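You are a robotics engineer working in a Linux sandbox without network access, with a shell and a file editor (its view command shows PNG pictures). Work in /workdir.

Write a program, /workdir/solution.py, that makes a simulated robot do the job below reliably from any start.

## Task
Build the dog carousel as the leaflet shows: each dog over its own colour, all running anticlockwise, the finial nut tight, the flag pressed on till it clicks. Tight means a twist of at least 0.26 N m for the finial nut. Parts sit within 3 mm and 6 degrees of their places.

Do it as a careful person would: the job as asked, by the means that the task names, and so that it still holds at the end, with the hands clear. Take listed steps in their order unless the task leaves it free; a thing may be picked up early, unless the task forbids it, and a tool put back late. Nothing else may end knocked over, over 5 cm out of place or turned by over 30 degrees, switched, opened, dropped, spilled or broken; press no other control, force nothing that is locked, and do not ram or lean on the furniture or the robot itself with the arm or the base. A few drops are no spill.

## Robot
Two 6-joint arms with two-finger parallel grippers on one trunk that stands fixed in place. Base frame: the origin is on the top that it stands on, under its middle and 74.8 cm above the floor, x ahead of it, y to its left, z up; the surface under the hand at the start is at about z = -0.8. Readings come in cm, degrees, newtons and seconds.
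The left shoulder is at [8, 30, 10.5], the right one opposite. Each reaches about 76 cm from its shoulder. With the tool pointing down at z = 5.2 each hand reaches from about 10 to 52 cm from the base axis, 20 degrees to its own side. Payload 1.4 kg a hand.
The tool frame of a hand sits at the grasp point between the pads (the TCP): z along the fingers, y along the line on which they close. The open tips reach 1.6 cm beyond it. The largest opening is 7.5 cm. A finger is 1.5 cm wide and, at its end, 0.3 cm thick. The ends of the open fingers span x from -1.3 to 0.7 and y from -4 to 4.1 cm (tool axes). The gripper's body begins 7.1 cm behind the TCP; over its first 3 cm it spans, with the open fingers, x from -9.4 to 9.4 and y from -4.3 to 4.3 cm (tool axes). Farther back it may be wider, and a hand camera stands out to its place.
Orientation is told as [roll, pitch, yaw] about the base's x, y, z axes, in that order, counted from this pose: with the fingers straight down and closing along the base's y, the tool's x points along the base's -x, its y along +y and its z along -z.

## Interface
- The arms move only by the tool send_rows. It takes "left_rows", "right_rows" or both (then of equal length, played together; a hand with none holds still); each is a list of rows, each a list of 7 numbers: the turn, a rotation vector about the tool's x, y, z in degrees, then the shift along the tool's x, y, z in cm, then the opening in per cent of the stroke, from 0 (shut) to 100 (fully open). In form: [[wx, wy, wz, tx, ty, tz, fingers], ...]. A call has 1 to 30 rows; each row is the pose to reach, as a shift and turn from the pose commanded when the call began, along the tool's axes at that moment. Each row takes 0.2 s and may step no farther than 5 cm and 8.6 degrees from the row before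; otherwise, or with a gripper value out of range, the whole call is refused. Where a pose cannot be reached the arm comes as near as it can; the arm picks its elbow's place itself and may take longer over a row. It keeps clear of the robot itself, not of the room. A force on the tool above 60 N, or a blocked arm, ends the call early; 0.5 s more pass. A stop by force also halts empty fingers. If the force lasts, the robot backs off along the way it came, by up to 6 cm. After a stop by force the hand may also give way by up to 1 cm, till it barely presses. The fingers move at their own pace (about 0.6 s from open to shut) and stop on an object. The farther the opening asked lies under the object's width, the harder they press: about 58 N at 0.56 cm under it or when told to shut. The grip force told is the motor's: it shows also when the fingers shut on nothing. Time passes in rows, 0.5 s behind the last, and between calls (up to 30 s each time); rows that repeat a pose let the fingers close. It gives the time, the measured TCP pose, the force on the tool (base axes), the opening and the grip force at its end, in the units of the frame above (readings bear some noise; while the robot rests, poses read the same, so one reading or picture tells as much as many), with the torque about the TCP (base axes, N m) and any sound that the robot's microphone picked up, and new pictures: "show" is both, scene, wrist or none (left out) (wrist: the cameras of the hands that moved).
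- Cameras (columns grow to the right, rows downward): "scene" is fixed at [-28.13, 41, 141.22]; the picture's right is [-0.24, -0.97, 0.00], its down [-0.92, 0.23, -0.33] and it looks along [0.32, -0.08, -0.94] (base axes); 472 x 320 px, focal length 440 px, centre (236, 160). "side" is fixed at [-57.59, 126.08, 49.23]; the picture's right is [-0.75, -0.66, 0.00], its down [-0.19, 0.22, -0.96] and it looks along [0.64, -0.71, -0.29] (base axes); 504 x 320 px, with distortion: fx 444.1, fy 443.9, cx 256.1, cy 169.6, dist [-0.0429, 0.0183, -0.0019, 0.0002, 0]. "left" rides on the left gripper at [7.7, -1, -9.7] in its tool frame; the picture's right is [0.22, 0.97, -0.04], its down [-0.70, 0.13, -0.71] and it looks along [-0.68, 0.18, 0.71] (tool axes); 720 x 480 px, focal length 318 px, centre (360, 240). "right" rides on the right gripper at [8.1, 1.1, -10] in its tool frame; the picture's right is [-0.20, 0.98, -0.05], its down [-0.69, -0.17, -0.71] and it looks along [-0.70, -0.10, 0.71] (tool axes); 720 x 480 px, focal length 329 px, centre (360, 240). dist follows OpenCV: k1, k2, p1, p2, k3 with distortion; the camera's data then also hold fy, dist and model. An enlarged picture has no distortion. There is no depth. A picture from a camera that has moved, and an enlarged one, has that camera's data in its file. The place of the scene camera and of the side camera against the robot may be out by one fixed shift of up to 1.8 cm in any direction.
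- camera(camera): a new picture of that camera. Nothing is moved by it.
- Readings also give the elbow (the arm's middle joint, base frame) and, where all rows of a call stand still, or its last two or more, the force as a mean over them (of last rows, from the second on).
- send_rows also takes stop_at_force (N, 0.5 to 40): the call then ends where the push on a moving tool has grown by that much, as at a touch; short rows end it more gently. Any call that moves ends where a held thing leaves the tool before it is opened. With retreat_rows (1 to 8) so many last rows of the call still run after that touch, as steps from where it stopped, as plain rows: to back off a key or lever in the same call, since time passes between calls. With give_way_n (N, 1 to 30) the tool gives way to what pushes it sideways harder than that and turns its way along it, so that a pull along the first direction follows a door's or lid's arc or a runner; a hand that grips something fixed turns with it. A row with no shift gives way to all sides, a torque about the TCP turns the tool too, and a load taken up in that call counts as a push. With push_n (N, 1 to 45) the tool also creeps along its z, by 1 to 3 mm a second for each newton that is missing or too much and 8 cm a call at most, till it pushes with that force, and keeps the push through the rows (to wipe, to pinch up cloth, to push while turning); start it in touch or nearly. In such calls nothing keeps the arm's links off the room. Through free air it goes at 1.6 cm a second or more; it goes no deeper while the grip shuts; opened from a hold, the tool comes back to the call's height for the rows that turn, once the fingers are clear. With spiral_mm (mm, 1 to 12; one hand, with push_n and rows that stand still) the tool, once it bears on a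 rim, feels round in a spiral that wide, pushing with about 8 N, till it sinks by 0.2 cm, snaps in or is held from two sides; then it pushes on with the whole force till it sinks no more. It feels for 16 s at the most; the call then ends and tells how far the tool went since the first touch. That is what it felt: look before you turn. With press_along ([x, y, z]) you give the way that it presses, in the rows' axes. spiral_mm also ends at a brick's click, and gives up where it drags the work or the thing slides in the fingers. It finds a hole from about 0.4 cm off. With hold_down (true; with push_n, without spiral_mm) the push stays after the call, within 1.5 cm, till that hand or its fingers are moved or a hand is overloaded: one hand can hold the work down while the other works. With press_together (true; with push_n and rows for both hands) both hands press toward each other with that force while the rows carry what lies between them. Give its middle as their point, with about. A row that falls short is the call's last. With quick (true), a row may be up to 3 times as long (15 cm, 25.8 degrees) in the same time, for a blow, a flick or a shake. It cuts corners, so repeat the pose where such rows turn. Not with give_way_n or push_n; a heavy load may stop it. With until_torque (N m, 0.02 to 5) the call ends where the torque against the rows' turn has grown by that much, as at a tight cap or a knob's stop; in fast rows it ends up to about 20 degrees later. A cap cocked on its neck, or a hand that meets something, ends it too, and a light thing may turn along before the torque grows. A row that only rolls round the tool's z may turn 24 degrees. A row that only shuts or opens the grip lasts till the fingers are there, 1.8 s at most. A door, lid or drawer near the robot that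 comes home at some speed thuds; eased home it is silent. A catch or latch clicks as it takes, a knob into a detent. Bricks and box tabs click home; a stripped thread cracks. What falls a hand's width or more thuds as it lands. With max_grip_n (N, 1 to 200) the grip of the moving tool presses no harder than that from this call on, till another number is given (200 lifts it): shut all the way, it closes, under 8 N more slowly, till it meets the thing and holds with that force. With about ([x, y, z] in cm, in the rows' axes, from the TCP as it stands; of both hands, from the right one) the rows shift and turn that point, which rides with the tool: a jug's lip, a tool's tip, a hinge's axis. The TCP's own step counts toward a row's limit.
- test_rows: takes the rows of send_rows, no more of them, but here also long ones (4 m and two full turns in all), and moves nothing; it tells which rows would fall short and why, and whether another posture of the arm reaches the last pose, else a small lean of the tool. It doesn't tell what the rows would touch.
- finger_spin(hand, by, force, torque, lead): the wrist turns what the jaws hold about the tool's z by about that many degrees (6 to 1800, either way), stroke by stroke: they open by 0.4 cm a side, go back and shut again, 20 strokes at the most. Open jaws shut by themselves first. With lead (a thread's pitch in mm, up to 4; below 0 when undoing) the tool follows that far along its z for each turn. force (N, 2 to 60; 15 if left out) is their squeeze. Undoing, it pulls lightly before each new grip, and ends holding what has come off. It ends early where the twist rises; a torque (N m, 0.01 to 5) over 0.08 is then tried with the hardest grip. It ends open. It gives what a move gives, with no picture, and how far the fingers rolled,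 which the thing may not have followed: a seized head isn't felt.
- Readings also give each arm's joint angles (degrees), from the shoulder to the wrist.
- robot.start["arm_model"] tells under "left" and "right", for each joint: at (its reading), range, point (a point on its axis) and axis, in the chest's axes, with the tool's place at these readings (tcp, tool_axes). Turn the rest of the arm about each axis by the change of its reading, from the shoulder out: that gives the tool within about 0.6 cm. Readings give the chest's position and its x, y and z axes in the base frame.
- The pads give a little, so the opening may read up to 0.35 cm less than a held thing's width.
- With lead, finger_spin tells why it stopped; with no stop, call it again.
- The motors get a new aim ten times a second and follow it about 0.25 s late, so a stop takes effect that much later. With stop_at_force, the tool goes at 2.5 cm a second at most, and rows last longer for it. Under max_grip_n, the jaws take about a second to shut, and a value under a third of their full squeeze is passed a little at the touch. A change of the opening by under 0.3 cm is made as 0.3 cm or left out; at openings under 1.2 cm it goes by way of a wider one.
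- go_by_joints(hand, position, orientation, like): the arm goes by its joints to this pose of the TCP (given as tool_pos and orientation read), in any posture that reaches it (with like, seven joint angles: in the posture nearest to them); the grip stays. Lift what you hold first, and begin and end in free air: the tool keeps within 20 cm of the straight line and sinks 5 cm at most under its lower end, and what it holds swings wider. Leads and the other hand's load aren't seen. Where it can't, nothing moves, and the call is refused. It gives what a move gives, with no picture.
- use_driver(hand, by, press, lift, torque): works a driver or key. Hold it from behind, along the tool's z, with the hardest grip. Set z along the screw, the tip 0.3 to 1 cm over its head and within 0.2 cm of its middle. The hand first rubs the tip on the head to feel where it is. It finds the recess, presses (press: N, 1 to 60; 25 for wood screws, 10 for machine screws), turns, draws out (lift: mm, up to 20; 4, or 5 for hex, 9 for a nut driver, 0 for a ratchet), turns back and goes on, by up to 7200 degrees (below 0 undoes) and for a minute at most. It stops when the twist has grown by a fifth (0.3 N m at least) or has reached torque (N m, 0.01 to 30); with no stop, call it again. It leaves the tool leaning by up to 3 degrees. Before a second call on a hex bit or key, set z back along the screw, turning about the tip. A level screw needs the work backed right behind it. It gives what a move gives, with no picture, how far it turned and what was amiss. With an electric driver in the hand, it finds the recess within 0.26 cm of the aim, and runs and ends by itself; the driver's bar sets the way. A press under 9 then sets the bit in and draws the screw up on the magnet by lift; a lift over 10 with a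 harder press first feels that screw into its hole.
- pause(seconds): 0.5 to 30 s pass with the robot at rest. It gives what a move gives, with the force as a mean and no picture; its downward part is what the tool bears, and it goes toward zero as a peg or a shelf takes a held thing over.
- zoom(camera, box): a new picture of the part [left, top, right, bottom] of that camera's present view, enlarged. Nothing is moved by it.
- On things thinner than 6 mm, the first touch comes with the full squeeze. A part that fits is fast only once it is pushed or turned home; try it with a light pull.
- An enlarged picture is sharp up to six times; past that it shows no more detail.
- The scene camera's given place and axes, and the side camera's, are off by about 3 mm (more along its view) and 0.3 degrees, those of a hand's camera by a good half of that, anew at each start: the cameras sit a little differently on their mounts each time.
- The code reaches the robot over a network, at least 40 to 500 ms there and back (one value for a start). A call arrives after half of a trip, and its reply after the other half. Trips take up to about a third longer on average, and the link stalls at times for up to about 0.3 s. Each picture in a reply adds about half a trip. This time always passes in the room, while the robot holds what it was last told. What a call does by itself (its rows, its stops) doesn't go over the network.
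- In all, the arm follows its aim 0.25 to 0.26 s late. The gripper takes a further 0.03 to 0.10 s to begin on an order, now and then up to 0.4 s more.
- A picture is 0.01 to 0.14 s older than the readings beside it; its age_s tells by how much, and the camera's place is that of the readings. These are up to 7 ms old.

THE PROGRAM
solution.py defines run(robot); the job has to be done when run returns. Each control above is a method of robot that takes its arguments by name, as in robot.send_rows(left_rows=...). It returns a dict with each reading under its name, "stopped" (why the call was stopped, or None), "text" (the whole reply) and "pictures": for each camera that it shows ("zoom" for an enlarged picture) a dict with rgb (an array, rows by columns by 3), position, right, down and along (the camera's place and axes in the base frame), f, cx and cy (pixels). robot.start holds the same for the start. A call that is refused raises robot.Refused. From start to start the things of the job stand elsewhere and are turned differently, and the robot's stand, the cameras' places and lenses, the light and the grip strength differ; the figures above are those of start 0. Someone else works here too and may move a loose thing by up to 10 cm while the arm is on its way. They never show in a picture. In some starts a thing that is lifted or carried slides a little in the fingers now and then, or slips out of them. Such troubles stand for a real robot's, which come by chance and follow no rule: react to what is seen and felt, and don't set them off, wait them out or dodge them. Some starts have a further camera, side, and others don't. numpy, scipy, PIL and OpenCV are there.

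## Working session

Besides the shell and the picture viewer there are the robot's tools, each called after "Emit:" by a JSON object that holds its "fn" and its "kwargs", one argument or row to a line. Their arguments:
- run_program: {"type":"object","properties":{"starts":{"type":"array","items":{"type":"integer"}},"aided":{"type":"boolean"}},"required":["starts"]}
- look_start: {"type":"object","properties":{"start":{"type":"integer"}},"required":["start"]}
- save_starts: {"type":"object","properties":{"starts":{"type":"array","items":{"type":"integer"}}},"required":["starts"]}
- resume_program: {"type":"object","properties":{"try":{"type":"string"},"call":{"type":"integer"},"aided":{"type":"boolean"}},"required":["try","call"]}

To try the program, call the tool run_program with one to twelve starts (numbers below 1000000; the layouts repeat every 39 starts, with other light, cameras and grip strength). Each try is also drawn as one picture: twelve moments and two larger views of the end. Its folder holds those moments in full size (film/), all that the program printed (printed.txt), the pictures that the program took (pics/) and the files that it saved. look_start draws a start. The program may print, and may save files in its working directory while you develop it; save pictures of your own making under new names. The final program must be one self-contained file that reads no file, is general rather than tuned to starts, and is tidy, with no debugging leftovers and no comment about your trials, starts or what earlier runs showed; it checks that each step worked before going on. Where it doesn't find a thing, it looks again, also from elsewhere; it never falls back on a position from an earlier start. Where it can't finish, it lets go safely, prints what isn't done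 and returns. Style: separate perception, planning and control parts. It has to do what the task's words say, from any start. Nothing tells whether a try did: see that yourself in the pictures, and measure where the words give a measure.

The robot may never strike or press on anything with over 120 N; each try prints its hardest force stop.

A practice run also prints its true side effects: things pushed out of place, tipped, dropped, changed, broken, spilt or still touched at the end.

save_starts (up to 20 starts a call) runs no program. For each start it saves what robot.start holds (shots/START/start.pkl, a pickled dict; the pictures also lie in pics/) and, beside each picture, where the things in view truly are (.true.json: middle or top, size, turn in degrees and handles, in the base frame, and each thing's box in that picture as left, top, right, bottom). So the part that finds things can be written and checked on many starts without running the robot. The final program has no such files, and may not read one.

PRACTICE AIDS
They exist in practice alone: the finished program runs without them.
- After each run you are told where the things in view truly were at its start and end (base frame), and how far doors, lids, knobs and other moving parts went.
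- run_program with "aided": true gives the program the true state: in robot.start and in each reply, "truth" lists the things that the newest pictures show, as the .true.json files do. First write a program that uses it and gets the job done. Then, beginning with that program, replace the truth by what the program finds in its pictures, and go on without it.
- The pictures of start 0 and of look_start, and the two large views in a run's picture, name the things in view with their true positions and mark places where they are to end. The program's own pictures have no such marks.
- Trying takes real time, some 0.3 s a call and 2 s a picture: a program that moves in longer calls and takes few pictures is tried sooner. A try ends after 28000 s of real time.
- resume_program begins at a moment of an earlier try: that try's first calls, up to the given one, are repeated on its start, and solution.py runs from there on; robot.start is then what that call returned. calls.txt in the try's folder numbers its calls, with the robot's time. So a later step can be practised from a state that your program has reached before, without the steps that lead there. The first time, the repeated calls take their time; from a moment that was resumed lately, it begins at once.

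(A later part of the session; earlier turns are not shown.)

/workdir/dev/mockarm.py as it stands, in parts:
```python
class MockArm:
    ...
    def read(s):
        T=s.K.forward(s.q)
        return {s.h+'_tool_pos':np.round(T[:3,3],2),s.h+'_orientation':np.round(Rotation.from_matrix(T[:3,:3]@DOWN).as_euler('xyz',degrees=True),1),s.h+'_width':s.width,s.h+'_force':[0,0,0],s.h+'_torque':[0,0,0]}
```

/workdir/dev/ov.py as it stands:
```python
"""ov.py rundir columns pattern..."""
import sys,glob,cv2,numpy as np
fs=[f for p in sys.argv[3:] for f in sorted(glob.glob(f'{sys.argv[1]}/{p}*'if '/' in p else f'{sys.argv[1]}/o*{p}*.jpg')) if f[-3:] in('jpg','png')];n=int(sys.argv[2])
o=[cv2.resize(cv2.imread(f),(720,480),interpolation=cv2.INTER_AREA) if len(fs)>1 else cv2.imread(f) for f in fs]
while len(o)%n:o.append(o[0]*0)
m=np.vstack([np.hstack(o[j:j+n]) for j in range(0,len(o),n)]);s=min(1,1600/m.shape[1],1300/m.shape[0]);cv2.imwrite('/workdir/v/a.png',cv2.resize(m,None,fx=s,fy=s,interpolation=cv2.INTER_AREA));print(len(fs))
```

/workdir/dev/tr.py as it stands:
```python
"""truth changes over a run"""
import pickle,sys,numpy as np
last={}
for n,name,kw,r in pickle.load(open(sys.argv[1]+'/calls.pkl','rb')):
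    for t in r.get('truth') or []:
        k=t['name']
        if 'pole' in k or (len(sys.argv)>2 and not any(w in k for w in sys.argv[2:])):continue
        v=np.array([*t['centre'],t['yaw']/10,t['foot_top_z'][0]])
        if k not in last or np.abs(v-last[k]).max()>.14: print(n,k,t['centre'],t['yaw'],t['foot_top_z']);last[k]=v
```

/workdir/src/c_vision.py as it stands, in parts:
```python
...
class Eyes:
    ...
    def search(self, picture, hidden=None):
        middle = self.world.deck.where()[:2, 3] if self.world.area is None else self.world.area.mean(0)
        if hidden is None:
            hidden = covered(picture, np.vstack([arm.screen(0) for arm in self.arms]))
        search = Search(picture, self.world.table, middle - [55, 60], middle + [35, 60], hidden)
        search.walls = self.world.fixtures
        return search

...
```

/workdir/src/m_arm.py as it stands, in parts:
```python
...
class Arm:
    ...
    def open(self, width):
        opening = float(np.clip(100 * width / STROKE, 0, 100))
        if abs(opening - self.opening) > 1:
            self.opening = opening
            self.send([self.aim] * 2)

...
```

View /workdir/v/a.png

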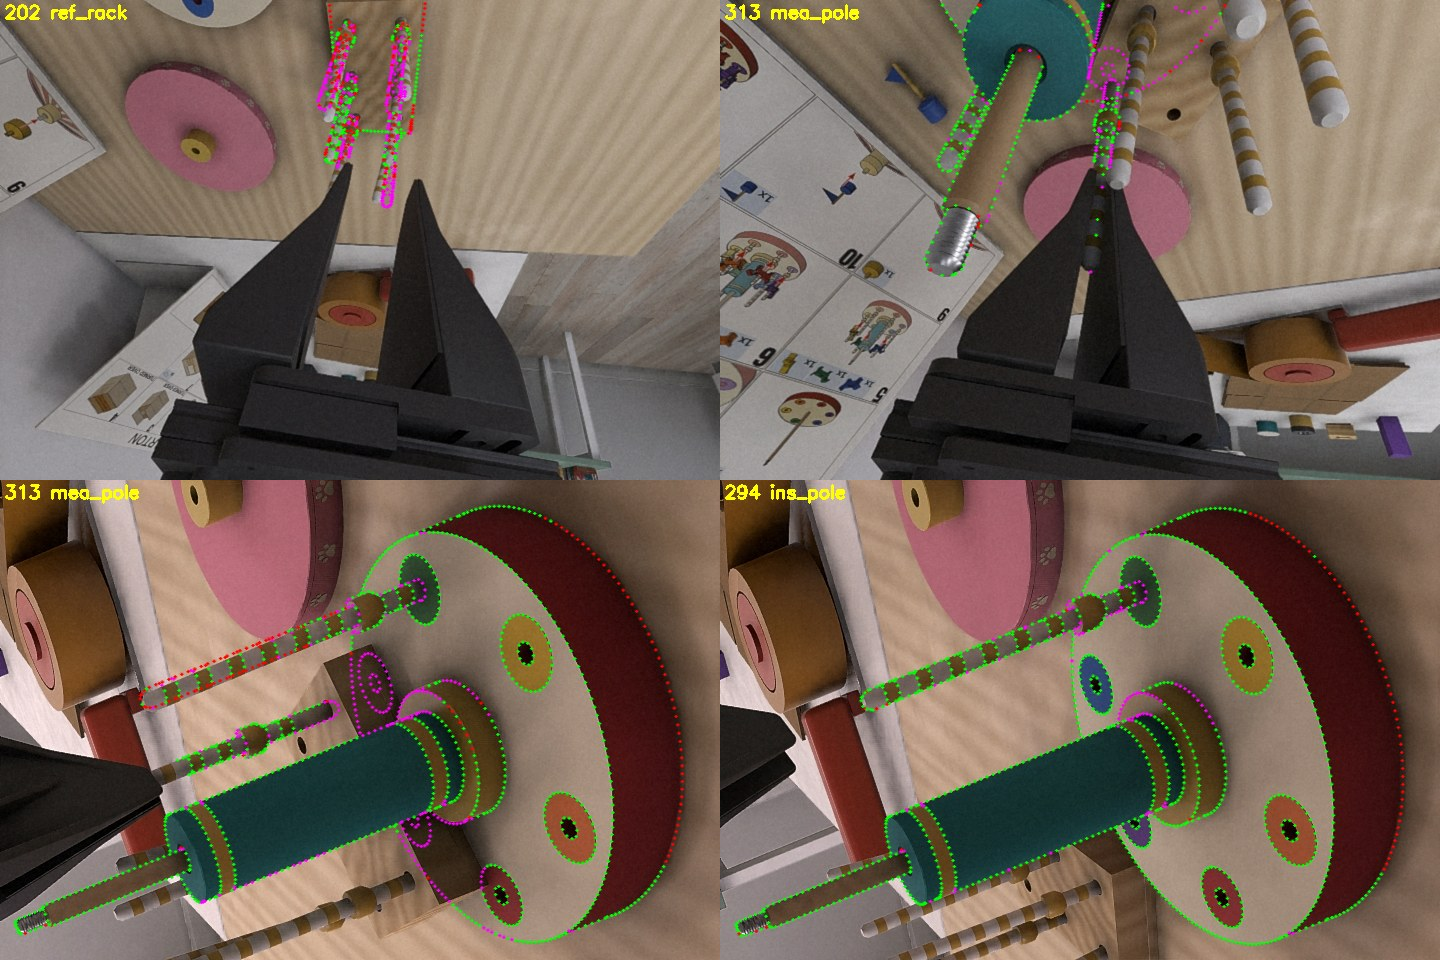

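```bash
cd /workdir && cat src/f_plan.py; grep -n -i -E 'rack|pole' src/b_shapes.py src/d_space.py
```

```text
# ======================================================================================
# Planning: how to take a part and where to bring it
# ======================================================================================

PAD = np.array([-0.2, 0.0, 1.1])
FINGER_TIPS = np.array([[0.45, 0, FINGER_END], [-0.75, 0, FINGER_END]])
PINCHES = {  # axis of the part along which the fingers close, the point between them, width, cost
    "foot": [(1, (0, 0, 0.5), 2 * FOOT_RADIUS, 0)],
    "column": [(1, (0, 0, z), 2 * COLUMN_RADIUS, cost) for z, cost in ((5.5, 0), (7.8, 0.5))],
    "pole": [(1, (0, 0, z), 2 * POLE_RADIUS, cost) for z, cost in ((8.2, 0), (10.2, 0.4))],
    "ceiling": [(1, (0, 0, CEILING_TOP + 0.85), 2 * KNOB_RADIUS, 0)],
    "roof": [(1, (0, 0, HUB_BOTTOM + 0.7), 2 * HUB_RADIUS, 0)],
    "nut": [(1, (0, 0, 0.8), 2 * NUT_RADIUS, 0)],
    "flag": [(1, (0, 0, 0.95), 2 * CAP_RADIUS, 0)],
    **dict.fromkeys(DOGS, [(1, (0, 0, 1.3), 2 * DOG_HALF, 0), (1, (0.9, 0, 1.3), 2 * DOG_HALF, 0.5),
                           (1, (-0.9, 0, 1.3), 2 * DOG_HALF, 0.5), (0, (-0.08, 0, 1.1), 3.4, 2.0),
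                           (0, (0.17, 0, 2.2), 4.88, 2.5)]),
}
ASTRIDE = [(1, (0, 0, CAP_HEIGHT + 1.1), 0.62, 0)]  # the fingers at both sides of the flag's staff, over its cap
OPEN_BY, LOOSEN_BY = 1.7, 0.9
APPROACH, LIFT, HOVER = 4.0, 3.5, 1.8
FIRST_TURN = 75.0
DOG_ENDS = [(-1.4, 1.45), (1.85, 2.5)]  # x and z of the places on rump and head where a fingertip may push
STAND_OFF, SHOVE = 0.5, 5.0
LEANINGS = np.array([pose(rotation=turn(lean * heading(side)) @ turn(yaw * UP) @ POINTING_DOWN)
                     for lean in (8, 20, 35, 50, 65) for side in range(0, 360, 30) for yaw in range(0, 360, 30)])


@dataclass
class Move:
    """An arm takes a part at tool, has it at hold in the tool, and lets it go at a height of drop over target.

    With a push, the fingers stay shut and go on from tool by that much.
    """
    arm: object
    tool: np.ndarray
    hold: np.ndarray
    width: float
    cost: float = 0.0
    target: np.ndarray = None
    drop: float = 0.0
    final: bool = True
    push: np.ndarray = None


def cheapest(moves):
    return min(moves, key=lambda move: move.cost, default=None)


def likenesses(kind, frame):
    """The poses that stand for the same place of a part."""
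    if kind in DOGS:
        return [frame]
    if abs(frame[2, 2]) > 0.95:
        return [frame @ spin(angle) for angle in range(0, 360, 15)]
    return [frame @ spin(bearing(frame[2, :2]))]


def grips(kind, frame, scale, pinches):
    """The ways to hold a part: the tool poses that take it so, the width between the fingers, and a cost."""
    floor = place(frame, outline_points(kind) * scale)[:, 2].min()
    frames = np.array(likenesses(kind, frame))
    rolls = (0, -12, 12) if len(frames) == 1 and kind not in DOGS + ("pole",) else (0,)
    for (axis, point, width, cost), roll in itertools.product(pinches, rolls):
        closing, point = (frames[0] @ spin(roll))[:3, axis], place(frames[0], np.array(point) * scale)
        if abs(closing[2]) > 0.35:
            continue
        lowest = max(floor + 0.12 + abs(closing[2]) * (width + OPEN_BY + 0.5) / 2, point[2] - 0.6)
        for y, lean in itertools.product([closing, -closing][:1 + (len(frames) == 1)], np.arange(-32, 50, 6)):
            x = unit(np.cross(UP, y))
            tool = pose(point, turn(-lean * y) @ np.stack([x, y, np.cross(x, y)], 1)) @ pose(-PAD)
            tool = shifted(tool, UP * max(lowest - place(tool, FINGER_TIPS)[:, 2].min(), 0))
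            dislike = (0.03 * abs(lean - 4) if kind == "pole" else 0.012 * abs(lean - 12)) + 0.06 * max(lean - 30, 0)
            yield frames @ inverse(frames[0]) @ tool, width * scale, cost + dislike + 0.15 * abs(roll)


def backed(tool, distance):
    """Tool poses drawn back, mostly along their own axis."""
    return shifted(tool @ pose([0, 0, -0.7 * distance]), 0.35 * distance * UP)


def clockwise(tool, axis, angles):
    """Tool poses turned by each of the angles about the vertical through a point."""
    return [turned_about(tool, axis, -angle * UP) for angle in angles]


def strain(kinematics, tools, force=0.0):
    """How awkward tool poses are for an arm that presses down with a force; infinite where it cannot take them."""
    joints, margin = kinematics.solve(tools)
    if force:
        margin = np.minimum(margin, kinematics.margin(joints + kinematics.lead(joints, PAD, -force * UP)))
    elbow, tilt = joints[:, 2], np.abs(joints[:, 4] - 90)
    cost = (0.1 * np.maximum(8 - margin, 0) + 0.03 * np.maximum(tilt - 25, 0) + 0.004 * np.abs(joints[:, 5])
            + 0.04 * np.maximum(50 - elbow, 0) + 0.04 * np.maximum(elbow - 135, 0))
    return np.where((margin > 2.5) & (tilt < 62) & (elbow > 28) & (elbow < 158), cost, np.inf)


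def cramp(clearance, least=0.25):
    return np.where(clearance > least, 2.0 * np.maximum(1.3 - clearance, 0) ** 2, np.inf)


def aversion(part, arm, tools):
    """The cost of tool poses for being like those in which the arm has failed with the part."""
    times = sum(np.exp(-((tools - failed) ** 2 * [4, 4, 4, 0.02]).sum((1, 2))) for other, failed in part.failures if other is arm)
    return np.where(times < 2.8, 1.5 * times, np.inf)


class Planner:
    def __init__(self, world, arms):
        self.world, self.arms = world, arms

    def stands(self):
        """The robot's own fixed parts, and a fence on its right, where the cameras show too little."""
        bases = [pose(arm.kinematics.base * [1, 1, 0] + self.world.table * UP) for arm in self.arms]
        middle = shifted(blend(*bases, 0.5), [-6, 0, 0])
        return ([Block.post(middle, 6.5, 0, 4), Block(shifted(middle, [-16, 0, 0]), [19, 5, 100]),
                 Block(pose([30, -70, 0]), [60, 20, 90])]
                + [Block(base, [5.9, 11.6, 2.4]) for base in bases] + [Block.post(base, 6.0, 0, 11) for base in bases])

    def space(self, arm, width, without=None, load=None, more=(), below=0.0):
        roots = [Block.post(pose(other.kinematics.base), 5.5 + ARM_GAP, 0, 20) for other in self.arms if other is not arm]
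        blocks = self.stands() + roots + self.world.blocks(without) + list(more)
        return Space(arm.body, blocks, self.world.table - below, min(width, STROKE), load)

    def nearest(self, frame):
        """The arms, the one nearer to a place first."""
        return sorted(self.arms, key=lambda arm: norm(frame[:3, 3] - arm.kinematics.base))

    def next_part(self):
        """The part that is due. Of the poles the handiest goes first, into the farthest socket."""
        world = self.world
        part = next((part for part in world.parts if not part.done), None)
        if part is None or part.kind != "pole" or not world.deck.known():
            return part
        poles = [pole for pole in world.all("pole") if not pole.done]
        part = next((pole for pole in poles if pole.parent is not world.rack or not pole.known()), None) or min(
            poles, key=lambda pole: min((move.cost for move in self.takings(pole, pole.where())), default=np.inf))
        if part.parent is not world.deck:
            base = self.nearest(world.deck.where())[0].kinematics.base
            part.socket = max(set(range(len(DOGS))) - {pole.socket for pole in world.built("pole")},
                              key=lambda socket: norm(world.seat(Part("pole", socket=socket))[:3, 3] - base))
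        return part

    def takings(self, part, frame, swing=0.0, force=0.0):
        """For each arm and grip the best way to take the part from a pose, the cheapest first.

        With swing and force the part is then to be turned clockwise and pressed down.
        """
        world, moves = self.world, []
        own = blocks_of(part.kind, frame, world.scale)
        pinches = ASTRIDE if force and part.kind == "flag" else PINCHES[part.kind]
        for (tools, width, dislike), arm in itertools.product(grips(part.kind, frame, world.scale, pinches), self.arms):
            stages = [tools, backed(tools, APPROACH), shifted(tools, LIFT * UP)]
            work = clockwise(tools, frame[:3, 3], np.linspace(0, swing, int(swing / 30) + 1) if force else [])
            cost = np.max([strain(arm.kinematics, stage) for stage in stages]
                          + [strain(arm.kinematics, stage, force) for stage in work], 0)
            able, wide = np.flatnonzero(np.isfinite(cost)), min(width + OPEN_BY, STROKE)
            able = able[Space(arm.body, own, world.table, wide).tool_clearance(tools[able], 0.1) > 0.03]
            able = able[Space(arm.body, own, -np.inf, width).tool_clearance(tools[able], 0.1) > -0.2]
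            if not len(able):
                continue
            space = self.space(arm, wide, part, below=1.0)
            room = np.min([space.tool_clearance(stage[able], 1.3) for stage in stages + work + [backed(tools, 2)]], 0)
            mess = Space(arm.body, world.clutter, -np.inf, wide).tool_clearance(tools[able], 1.0)
            cost = cost[able] + cramp(room) + 1.5 * (1 - mess) + dislike + aversion(part, arm, tools[able])
            if np.isfinite(cost.min()):
                tool = tools[able[cost.argmin()]]
                moves.append(Move(arm, tool, inverse(tool) @ frame, width, float(cost.min())))
        return sorted(moves, key=lambda move: move.cost)

    def turning(self, part, swings, force):
        """The move that takes a seated part so as to press it down and turn it far, and the swing of that turn."""
        ways = [(move, swing) for swing in swings for move in self.takings(part, part.where(), swing, force)]
        return min(ways, key=lambda way: way[0].cost - way[1] / 50, default=(None, 0))

    def seating(self, part, move):
        """The move completed by the best way down to the part's seat, or None."""
        arm, seat, stroke = move.arm, self.world.seat(part), self.world.stroke(part.kind)
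        heights = np.linspace(stroke + HOVER, 0, int((stroke + HOVER) / 0.7) + 2)
        targets = np.array(likenesses(part.kind, seat))
        tools = targets @ inverse(move.hold)
        cost = np.maximum(*(strain(arm.kinematics, shifted(tools, h * UP)) for h in (max(heights[0], 4.0), stroke / 2)))
        cost += aversion(part, arm, tools)
        if part.kind == "nut":
            cost += strain(arm.kinematics, *clockwise(tools, seat[:3, 3], [FIRST_TURN]))
        ignored = part
        if part.kind == "flag":
            ignored, = self.world.built("nut")
            nut = Space(arm.body, blocks_of("nut", ignored.where(), self.world.scale), -np.inf, move.width)
            cost[nut.tool_clearance(shifted(tools, 0.5 * bool(part.holder()) * UP), 0.2) < 0.1] = np.inf
        best, space = None, self.space(arm, move.width + LOOSEN_BY, ignored)
        for k in np.argsort(cost)[:8]:
            if cost[k] + move.cost >= (best.cost if best else np.inf):
                break
            room = np.minimum.accumulate(space.tool_clearance([shifted(tools[k], h * UP) for h in heights], 1.3))
            total = move.cost + cost[k] + cramp(room, 0.3) + (0.35 if part.kind in DOGS else 0.12) * heights
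            total[heights > max(stroke - 2.5, 0)] = np.inf
            if total.min() < (best.cost if best else np.inf):
                best = replace(move, cost=total.min(), target=targets[k], drop=heights[total.argmin()], final=True)
        return best

    def direct(self, part, takings):
        best = None
        for taking in takings:
            if best and taking.cost > best.cost - 0.1 * best.drop:
                break
            move = self.seating(part, taking)
            if move and (best is None or move.cost < best.cost):
                best = move
        return best

    def laying(self, part, move, frame):
        """The move completed by setting the part down on the table, or None."""
        targets = likenesses(part.kind, frame)
        if part.kind in DOGS and abs(move.hold[1, 0]) > 0.7:
            targets = [shifted(frame @ pose(rotation=turn([tilt, 0, 0])), 0.025 * abs(tilt) * UP)
                       for tilt in (0, -8, 8, -15, 15)]
        elif part.kind not in DOGS and len(targets) == 1:
            targets = [targets[0] @ spin(side - bearing(move.hold[1])) for side in (90, -90)]
        tips = place(inverse(move.hold), FINGER_TIPS)
        targets = np.array([shifted(t, max(self.world.table + 0.1 - place(t, tips)[:, 2].min(), 0) * UP) for t in targets])
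        tools = targets @ inverse(move.hold)
        space = self.space(move.arm, move.width + LOOSEN_BY, part, more=self.world.clutter, below=0.3)
        stages = [tools, shifted(tools, (LIFT + 1) * UP)]
        cost = np.max([strain(move.arm.kinematics, t) + cramp(space.tool_clearance(t, 1.3)) for t in stages], 0)
        fall = targets[:, 2, 3] - frame[2, 3]
        cost += np.where(fall < (1.2 if part.holder() else 0.4), 2 * fall, np.inf)
        if np.isfinite(cost.min()):
            return replace(move, cost=move.cost + cost.min(), target=targets[cost.argmin()], drop=0.0, final=False)
        return None

    def free_spots(self, part, count):
        """Separate places for the part among the kit's other parts, the handiest first."""
        world = self.world
        low, high = world.area.min(0), world.area.max(0)
        spots = np.array([[x, y, world.table + 0.7] for x in np.arange(low[0], high[0], 1.5)
                          for y in np.arange(low[1], high[1], 1.5)
                          if cv2.pointPolygonTest(world.area, (float(x), float(y)), False) > 0])
        room = np.min([block.distance(spots) for block in self.stands() + world.blocks(part) + world.clutter], 0)
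        room -= np.linalg.norm(outline_points(part.kind)[:, :2], axis=1).max() * world.scale
        reach = np.linalg.norm(spots - self.nearest(world.deck.where())[0].kinematics.base, axis=1)
        cost = (0.05 * np.linalg.norm(spots - part.where()[:3, 3], axis=1) + 0.2 * np.maximum(np.abs(reach - 32) - 7, 0)
                - 0.5 * np.minimum(room, 4.5) + np.where(room > 0.8, 0, np.inf))
        while count and np.isfinite(cost.min()):
            spot, count = spots[cost.argmin()], count - 1
            cost[np.linalg.norm(spots - spot, axis=1) < 5] = np.inf
            yield pose([*spot[:2], world.table])

    def relay(self, part, takings):
        """A move that sets the part down so that it can be taken to its seat, else stands it up, else puts it back."""
        back = replace(takings[0], target=takings[0].tool @ takings[0].hold, final=False)
        best, least, tried = back if part.holder() else None, np.inf, 0
        yaw, ways = bearing(self.world.seat(part)[:3, 0]), rests(part.kind)
        present = int(np.argmax([rest[2, :3] @ part.where()[2, :3] for rest in ways]))
        frames = [spin(yaw + angle) @ scaled(ways[k], self.world.scale) for k in sorted({0, present})
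                  for angle in ([0] if is_round(part.kind, ways[k]) else [0, 60, -60, 120, -120, 180])]
        for spot in self.free_spots(part, 10):
            for frame in spot @ frames:
                move = next(filter(None, (self.laying(part, taking, frame) for taking in takings)), None)
                if move:
                    onward = self.direct(part, self.takings(part, frame))
                    cost = move.cost + (onward.cost if onward else 50)
                    best, least = (move, cost) if cost < least else (best, least)
                    tried += 4 if onward else 1
                    if tried >= 12:
                        return best
        return best

    def pushings(self, part, point, push):
        """For each arm the best way to set the shut fingertips before a point of a part and to push it on."""
        tips = np.vstack([FINGER_TIPS + [0, y, 0] for y in (-0.28, 0.28)]) @ LEANINGS[:, :3, :3].transpose(0, 2, 1)
        tools = LEANINGS.copy()
        tools[:, :3, 3] = point - STAND_OFF * unit(push) - tips[np.arange(len(tips)), (tips @ push).argmax(1)]
        before = [backed(tools, far) for far in (0, 2, APPROACH)]
        stages = before + [shifted(tools, STAND_OFF * unit(push) + share * push) for share in (0.5, 1)]
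        for arm in self.arms:
            cost = np.max([strain(arm.kinematics, stage) for stage in stages], 0) + aversion(part, arm, tools)
            own = Space(arm.body, blocks_of(part.kind, part.where(), self.world.scale), self.world.table - 0.25, 0.0)
            able, space = np.flatnonzero(np.isfinite(cost)), self.space(arm, 0.0, part, below=1.0)
            for stage in before:
                able = able[own.tool_clearance(stage[able], STAND_OFF) > STAND_OFF - 0.12]
            cost = cost[able] + cramp(np.min([space.tool_clearance(stage[able], 1.3) for stage in stages], 0))
            if np.isfinite(cost).any():
                tool = tools[able[cost.argmin()]]
                yield Move(arm, tool, inverse(tool) @ part.where(), 0.0, float(cost.min()), push=push)

    def straightening(self, dog):
        """The push on rump or head that turns a mounted dog towards its right heading, or None."""
        frame, skew, moves = dog.where(), np.radians(np.clip(self.world.skew(dog), -25, 25)), []
        for x, z in DOG_ENDS:
            point = place(frame, np.array([x, np.sign(x * skew) * DOG_HALF, z]) * self.world.scale)
            moves += self.pushings(dog, point, -x * skew * frame[:3, 1])
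        return cheapest(moves)

    def shoving(self, part):
        """The push that brings a loose part to where it can be taken, or None."""
        world, frame, moves = self.world, part.where(), []
        edge = place(frame, outline_points(part.kind) * world.scale)
        middle = np.append(place(frame, np.array(PINCHES[part.kind][0][1]) * world.scale)[:2], edge[:, 2].min() + 0.4)
        for way in map(heading, range(0, 360, 30)):
            track = edge + np.linspace(0, SHOVE, 6)[:, None, None] * way
            room = np.min([block.distance(track).min(1) for block in self.stands() + world.blocks(part) + world.clutter], 0)
            if room.min() >= min(room[0] - 0.05, 1.0):
                behind = (middle - edge[np.abs((edge - middle) @ np.cross(UP, way)) < 1.0]) @ way
                onward = cheapest(self.takings(part, shifted(frame, SHOVE * way)))
                moves += [replace(move, cost=move.cost + (onward.cost if onward else 20) - min(room[-1], 3.0))
                          for move in self.pushings(part, middle - behind.max() * way, SHOVE * way)]
        return cheapest(moves)

    def move(self, part, takings=None):
        """The next move of a part towards its seat, or None."""
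        takings = takings or self.takings(part, part.where())
        if takings:
            return self.direct(part, takings) or self.relay(part, takings)
        return None if part.parent else self.shoving(part)
src/b_shapes.py:22:POLE_RADIUS, POLE_LENGTH, POLE_SEAT, BEAD_RADIUS, BEAD_BOTTOM, BEAD_TOP = 0.35, 11.8, 0.5, 0.59, 3.0, 3.95
src/b_shapes.py:23:RACK_PITCH, RACK_HALF, RACK_TOP = 3.8, (5.2, 3.3), 2.0
src/b_shapes.py:148:        "pole": [(0, 0, "white"), (0.2, 0, "white"), (POLE_RADIUS, 0.25, "white"), (POLE_RADIUS, 1.98, "gold"),
src/b_shapes.py:149:                 (POLE_RADIUS, 2.46, "white"), (POLE_RADIUS, BEAD_BOTTOM, "gold"),
src/b_shapes.py:151:                 (POLE_RADIUS, BEAD_TOP, "white")] + banded(POLE_RADIUS, bands, ("gold", "white"))
src/b_shapes.py:152:        + [(POLE_RADIUS, POLE_LENGTH - 0.25, "white"), (0.2, POLE_LENGTH, "white"), (0, POLE_LENGTH)],
src/b_shapes.py:169:    long, wide = RACK_HALF
src/b_shapes.py:170:    shapes["rack"] = [(Plate([(-long, 0), (long, 0), (long, RACK_TOP), (-long, RACK_TOP)], wide, "wood"), origin)]
src/b_shapes.py:181:MAIN_PAINT = {"foot": "gold", "column": "teal", "pole": "white", "ceiling": "pink", "roof": "red", "nut": "gold",
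src/b_shapes.py:183:RACK_HOLES = np.array([[x * RACK_PITCH, y * RACK_PITCH, POLE_SEAT] for x in (-1, 0, 1) for y in (-0.5, 0.5)])
src/b_shapes.py:199:    downs = {"column": [upright, (1, 0, 0)], "pole": [(1, 0, 0.033)], "nut": [upright, (1, 0, 0), (0.76, 0, 0.65)],
src/b_shapes.py:216:    return kind not in DOGS + ("flag", "deck", "rack") and abs(frame[2, 2]) > 0.95
src/d_space.py:50:        "pole": [(POLE_RADIUS, 0, POLE_LENGTH), (BEAD_RADIUS, BEAD_BOTTOM, BEAD_TOP)],
src/d_space.py:57:        "rack": [((0, 0, RACK_TOP / 2), (*RACK_HALF, RACK_TOP / 2))],
```

```bash
cd /workdir && python3 - <<'E'
import re,glob,numpy as np
for d in sorted(glob.glob('runs/03[123]_*')):
    L=open(d+'/log.txt').read().split('\n');o=[];r=[]
    for a,b in zip(L,L[1:]):
        if '_refit rack' in a and 'inspect pole' in b:
            v=np.array(re.search(r' d\[(.*?)\]',b)[1].split(),float);o.append(np.hypot(*v[:2]))
            v=np.array(re.search(r' d\[(.*?)\]',a)[1].split(),float);r.append(np.hypot(*v[3:5]))
    print(d[5:],np.round(o[::2],0),np.round(r[::2],1))
E
```

```text
031_start0 [] []
031_start10 [0. 0. 0. 0. 0. 0.] [0.2 0.1 0.2 0.2 0.2 0.3]
031_start11 [0. 0. 0. 0. 0. 1.] [0.1 0.  0.2 0.1 0.2 0.2]
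031_start12 [0. 0. 0. 0. 0. 1.] [0.1 0.1 0.  0.1 0.1 0.1]
031_start13 [0. 0. 0. 0. 0. 1.] [0.2 0.1 0.2 0.1 0.2 0.2]
031_start14 [0. 0. 0. 0. 0. 1.] [0.1 0.  0.2 0.1 0.  0.3]
031_start2 [0. 0. 0. 0. 0. 0.] [0.1 0.  0.1 0.2 0.1 0.1]
031_start3 [0. 0. 0. 0. 0. 0.] [0.1 0.1 0.1 0.1 0.2 0.2]
031_start4 [0. 0. 0. 0. 0. 1.] [0.2 0.3 0.4 0.2 0.4 0.6]
031_start6 [0. 0. 0. 0. 0. 0.] [0.1 0.1 0.1 0.1 0.  0.1]
031_start7 [0. 0. 0. 0. 0. 2.] [0.2 0.  0.  0.1 0.3 0.1]
031_start8 [0. 0. 0. 0. 0. 0.] [0.1 0.1 0.2 0.1 0.1 0.1]
032_start0 [0. 0. 0. 0. 0. 1.] [0.  0.  0.2 0.1 0.2 0.2]
032_start12 [0. 0. 0. 0. 0. 0.] [0.1 0.1 0.1 0.2 0.1 0.1]
032_start13 [0. 0. 0. 0. 0. 1.] [0.2 0.  0.2 0.1 0.3 0.2]
032_start15 [0. 0. 0. 0. 1. 0.] [0.  0.2 0.2 0.2 0.3 0.4]
032_start16 [0. 0. 0. 0. 0. 0.] [0.1 0.  0.  0.  0.1 0.1]
032_start17 [0. 0. 0. 0. 0. 1.] [0.1 0.  0.1 0.1 0.2 0.3]
032_start18 [0. 0. 0. 0. 0. 0.] [0.1 0.  0.1 0.2 0.2 0.1]
032_start19 [0. 0. 0. 0. 0. 0.] [0.1 0.  0.1 0.1 0.  0.1]
032_start2 [0. 0. 0. 0. 0. 0.] [0.1 0.1 0.2 0.2 0.2 0.1]
032_start20 [] []
032_start21 [0. 0. 0. 0. 0. 0.] [0.1 0.2 0.  0.1 0.  0.1]
032_start7 [0. 0. 0. 0. 0. 2.] [0.  0.1 0.  0.1 0.1 0.1]
033_start13 [0. 0. 0. 0. 0. 1.] [0.2 0.1 0.2 0.1 0.2 0.1]
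033_start16 [0. 0. 0. 0. 0. 0.] [0.1 0.  0.1 0.1 0.1 0.1]
033_start17 [0. 0. 0. 0. 0. 1.] [0.1 0.1 0.1 0.1 0.1 0.1]
033_start20 [0. 0. 0. 0. 0. 2.] [0.1 0.1 0.  0.2 0.3 0.1]
033_start21 [0. 0. 0. 0. 0. 0.] [0.1 0.1 0.2 0.1 0.  0. ]
033_start22 [0. 0. 0. 0. 0. 1.] [0.1 0.1 0.  0.2 0.3 0.1]
033_start24 [0. 0. 0. 0. 0. 1.] [0.  0.1 0.2 0.1 0.1 0.1]
033_start25 [4. 6.] [0.4 0.2]
033_start26 [3. 0. 0. 0. 1. 0. 0.] [0.2 0.  0.1 0.2 0.2 0.1 0.1]
033_start27 [0. 0. 0. 0. 0. 0.] [0.1 0.1 0.2 0.1 0.1 0.1]
033_start28 [] []
033_start62 [0. 0. 0. 0. 0. 0.] [0.  0.1 0.2 0.1 0.2 0.2]
```

```bash
cd /workdir && d=runs/033_start62; dev/lg $d 'TROUBLE|LOSE|plan |find' 200 | awk '$1>=600' | head -20; python3 dev/tr.py $d orange green; python3 dev/ov.py $d 1 layout
```

```text
633 plan yellow [20.32 8.09 .4]y168 left w4.6 lean22 q[55. -7. 133. 36. 74. -42.] drop4.6 c5.4 
680 plan orange [13.72 23.29 .4]y66 left w0.0 lean20 q[48. -6. 138. 58. 75. -41.] drop0.0 c22.2 PUSH [. 5. .]
695 !! LOSE orange shove sure
709 find orange [12.69 24.48 .4]y78
716 plan orange [12.47 24.27 .4]y78 None
716 !! TROUBLE the hands have no way to handle the orange dog
725 plan orange [12.66 24.39 .4]y78 None
725 !! TROUBLE the hands have no way to handle the orange dog
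733 plan orange [12.4 24.28 .4]y79 None
733 !! TROUBLE the hands have no way to handle the orange dog
741 plan orange [12.45 24.34 .4]y79 None
741 !! TROUBLE the hands have no way to handle the orange dog
749 plan orange [12.52 24.32 .4]y78 None
749 !! TROUBLE the hands have no way to handle the orange dog
757 plan orange [12.41 24.3 .4]y78 None
757 !! TROUBLE the hands have no way to handle the orange dog
765 plan orange [12.47 24.35 .4]y79 None
765 !! TROUBLE the hands have no way to handle the orange dog
773 plan orange [12.54 24.36 .4]y78 None
773 !! TROUBLE the hands have no way to handle the orange dog
1 orange card dog [13.7, 23.1, 0.6] 66.0 [-0.8, 2.0]
1 green card dog [8.4, 13.7, 0.6] 158.0 [-0.8, 2.0]
593 green card dog [8.3, 13.5, 4.1] 157.0 [2.7, 5.5]
595 green card dog [34.4, 19.2, 13.0] 48.0 [11.6, 14.4]
599 green card dog [34.5, 19.0, 12.0] 48.0 [10.6, 13.4]
601 green card dog [34.8, 19.0, 12.0] 48.0 [10.6, 13.4]
605 green card dog [34.5, 19.1, 11.5] 48.0 [10.1, 12.9]
606 green card dog [34.6, 19.1, 11.7] 48.0 [10.2, 13.1]
611 green card dog [34.5, 19.1, 11.4] 48.0 [10.0, 12.8]
614 green card dog [34.5, 19.1, 11.1] 48.0 [9.7, 12.5]
616 green card dog [34.5, 19.1, 10.9] 49.0 [9.5, 12.3]
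618 green card dog [34.6, 19.1, 10.7] 49.0 [9.3, 12.1]
619 green card dog [34.5, 19.1, 10.5] 49.0 [9.1, 12.0]
621 green card dog [34.5, 19.1, 10.3] 49.0 [8.9, 11.7]
622 green card dog [34.5, 19.1, 9.9] 49.0 [8.5, 11.3]
623 green card dog [34.4, 19.2, 9.4] 49.0 [8.0, 10.8]
624 green card dog [34.6, 19.1, 9.1] 49.0 [7.7, 10.5]
625 green card dog [34.5, 19.1, 8.7] 49.0 [7.3, 10.1]
626 green card dog [34.5, 19.1, 8.3] 49.0 [6.9, 9.7]
628 green card dog [34.5, 19.1, 8.0] 49.0 [6.6, 9.4]
630 green card dog [34.7, 19.3, 4.1] 49.0 [2.6, 5.6]
693 orange card dog [13.4, 23.6, 0.6] 65.0 [-0.8, 2.0]
694 orange card dog [13.1, 24.1, 0.6] 69.0 [-0.8, 2.0]
695 orange card dog [12.8, 24.3, 0.6] 76.0 [-0.8, 2.0]
696 orange card dog [12.7, 24.3, 0.6] 78.0 [-0.8, 2.0]
1
```

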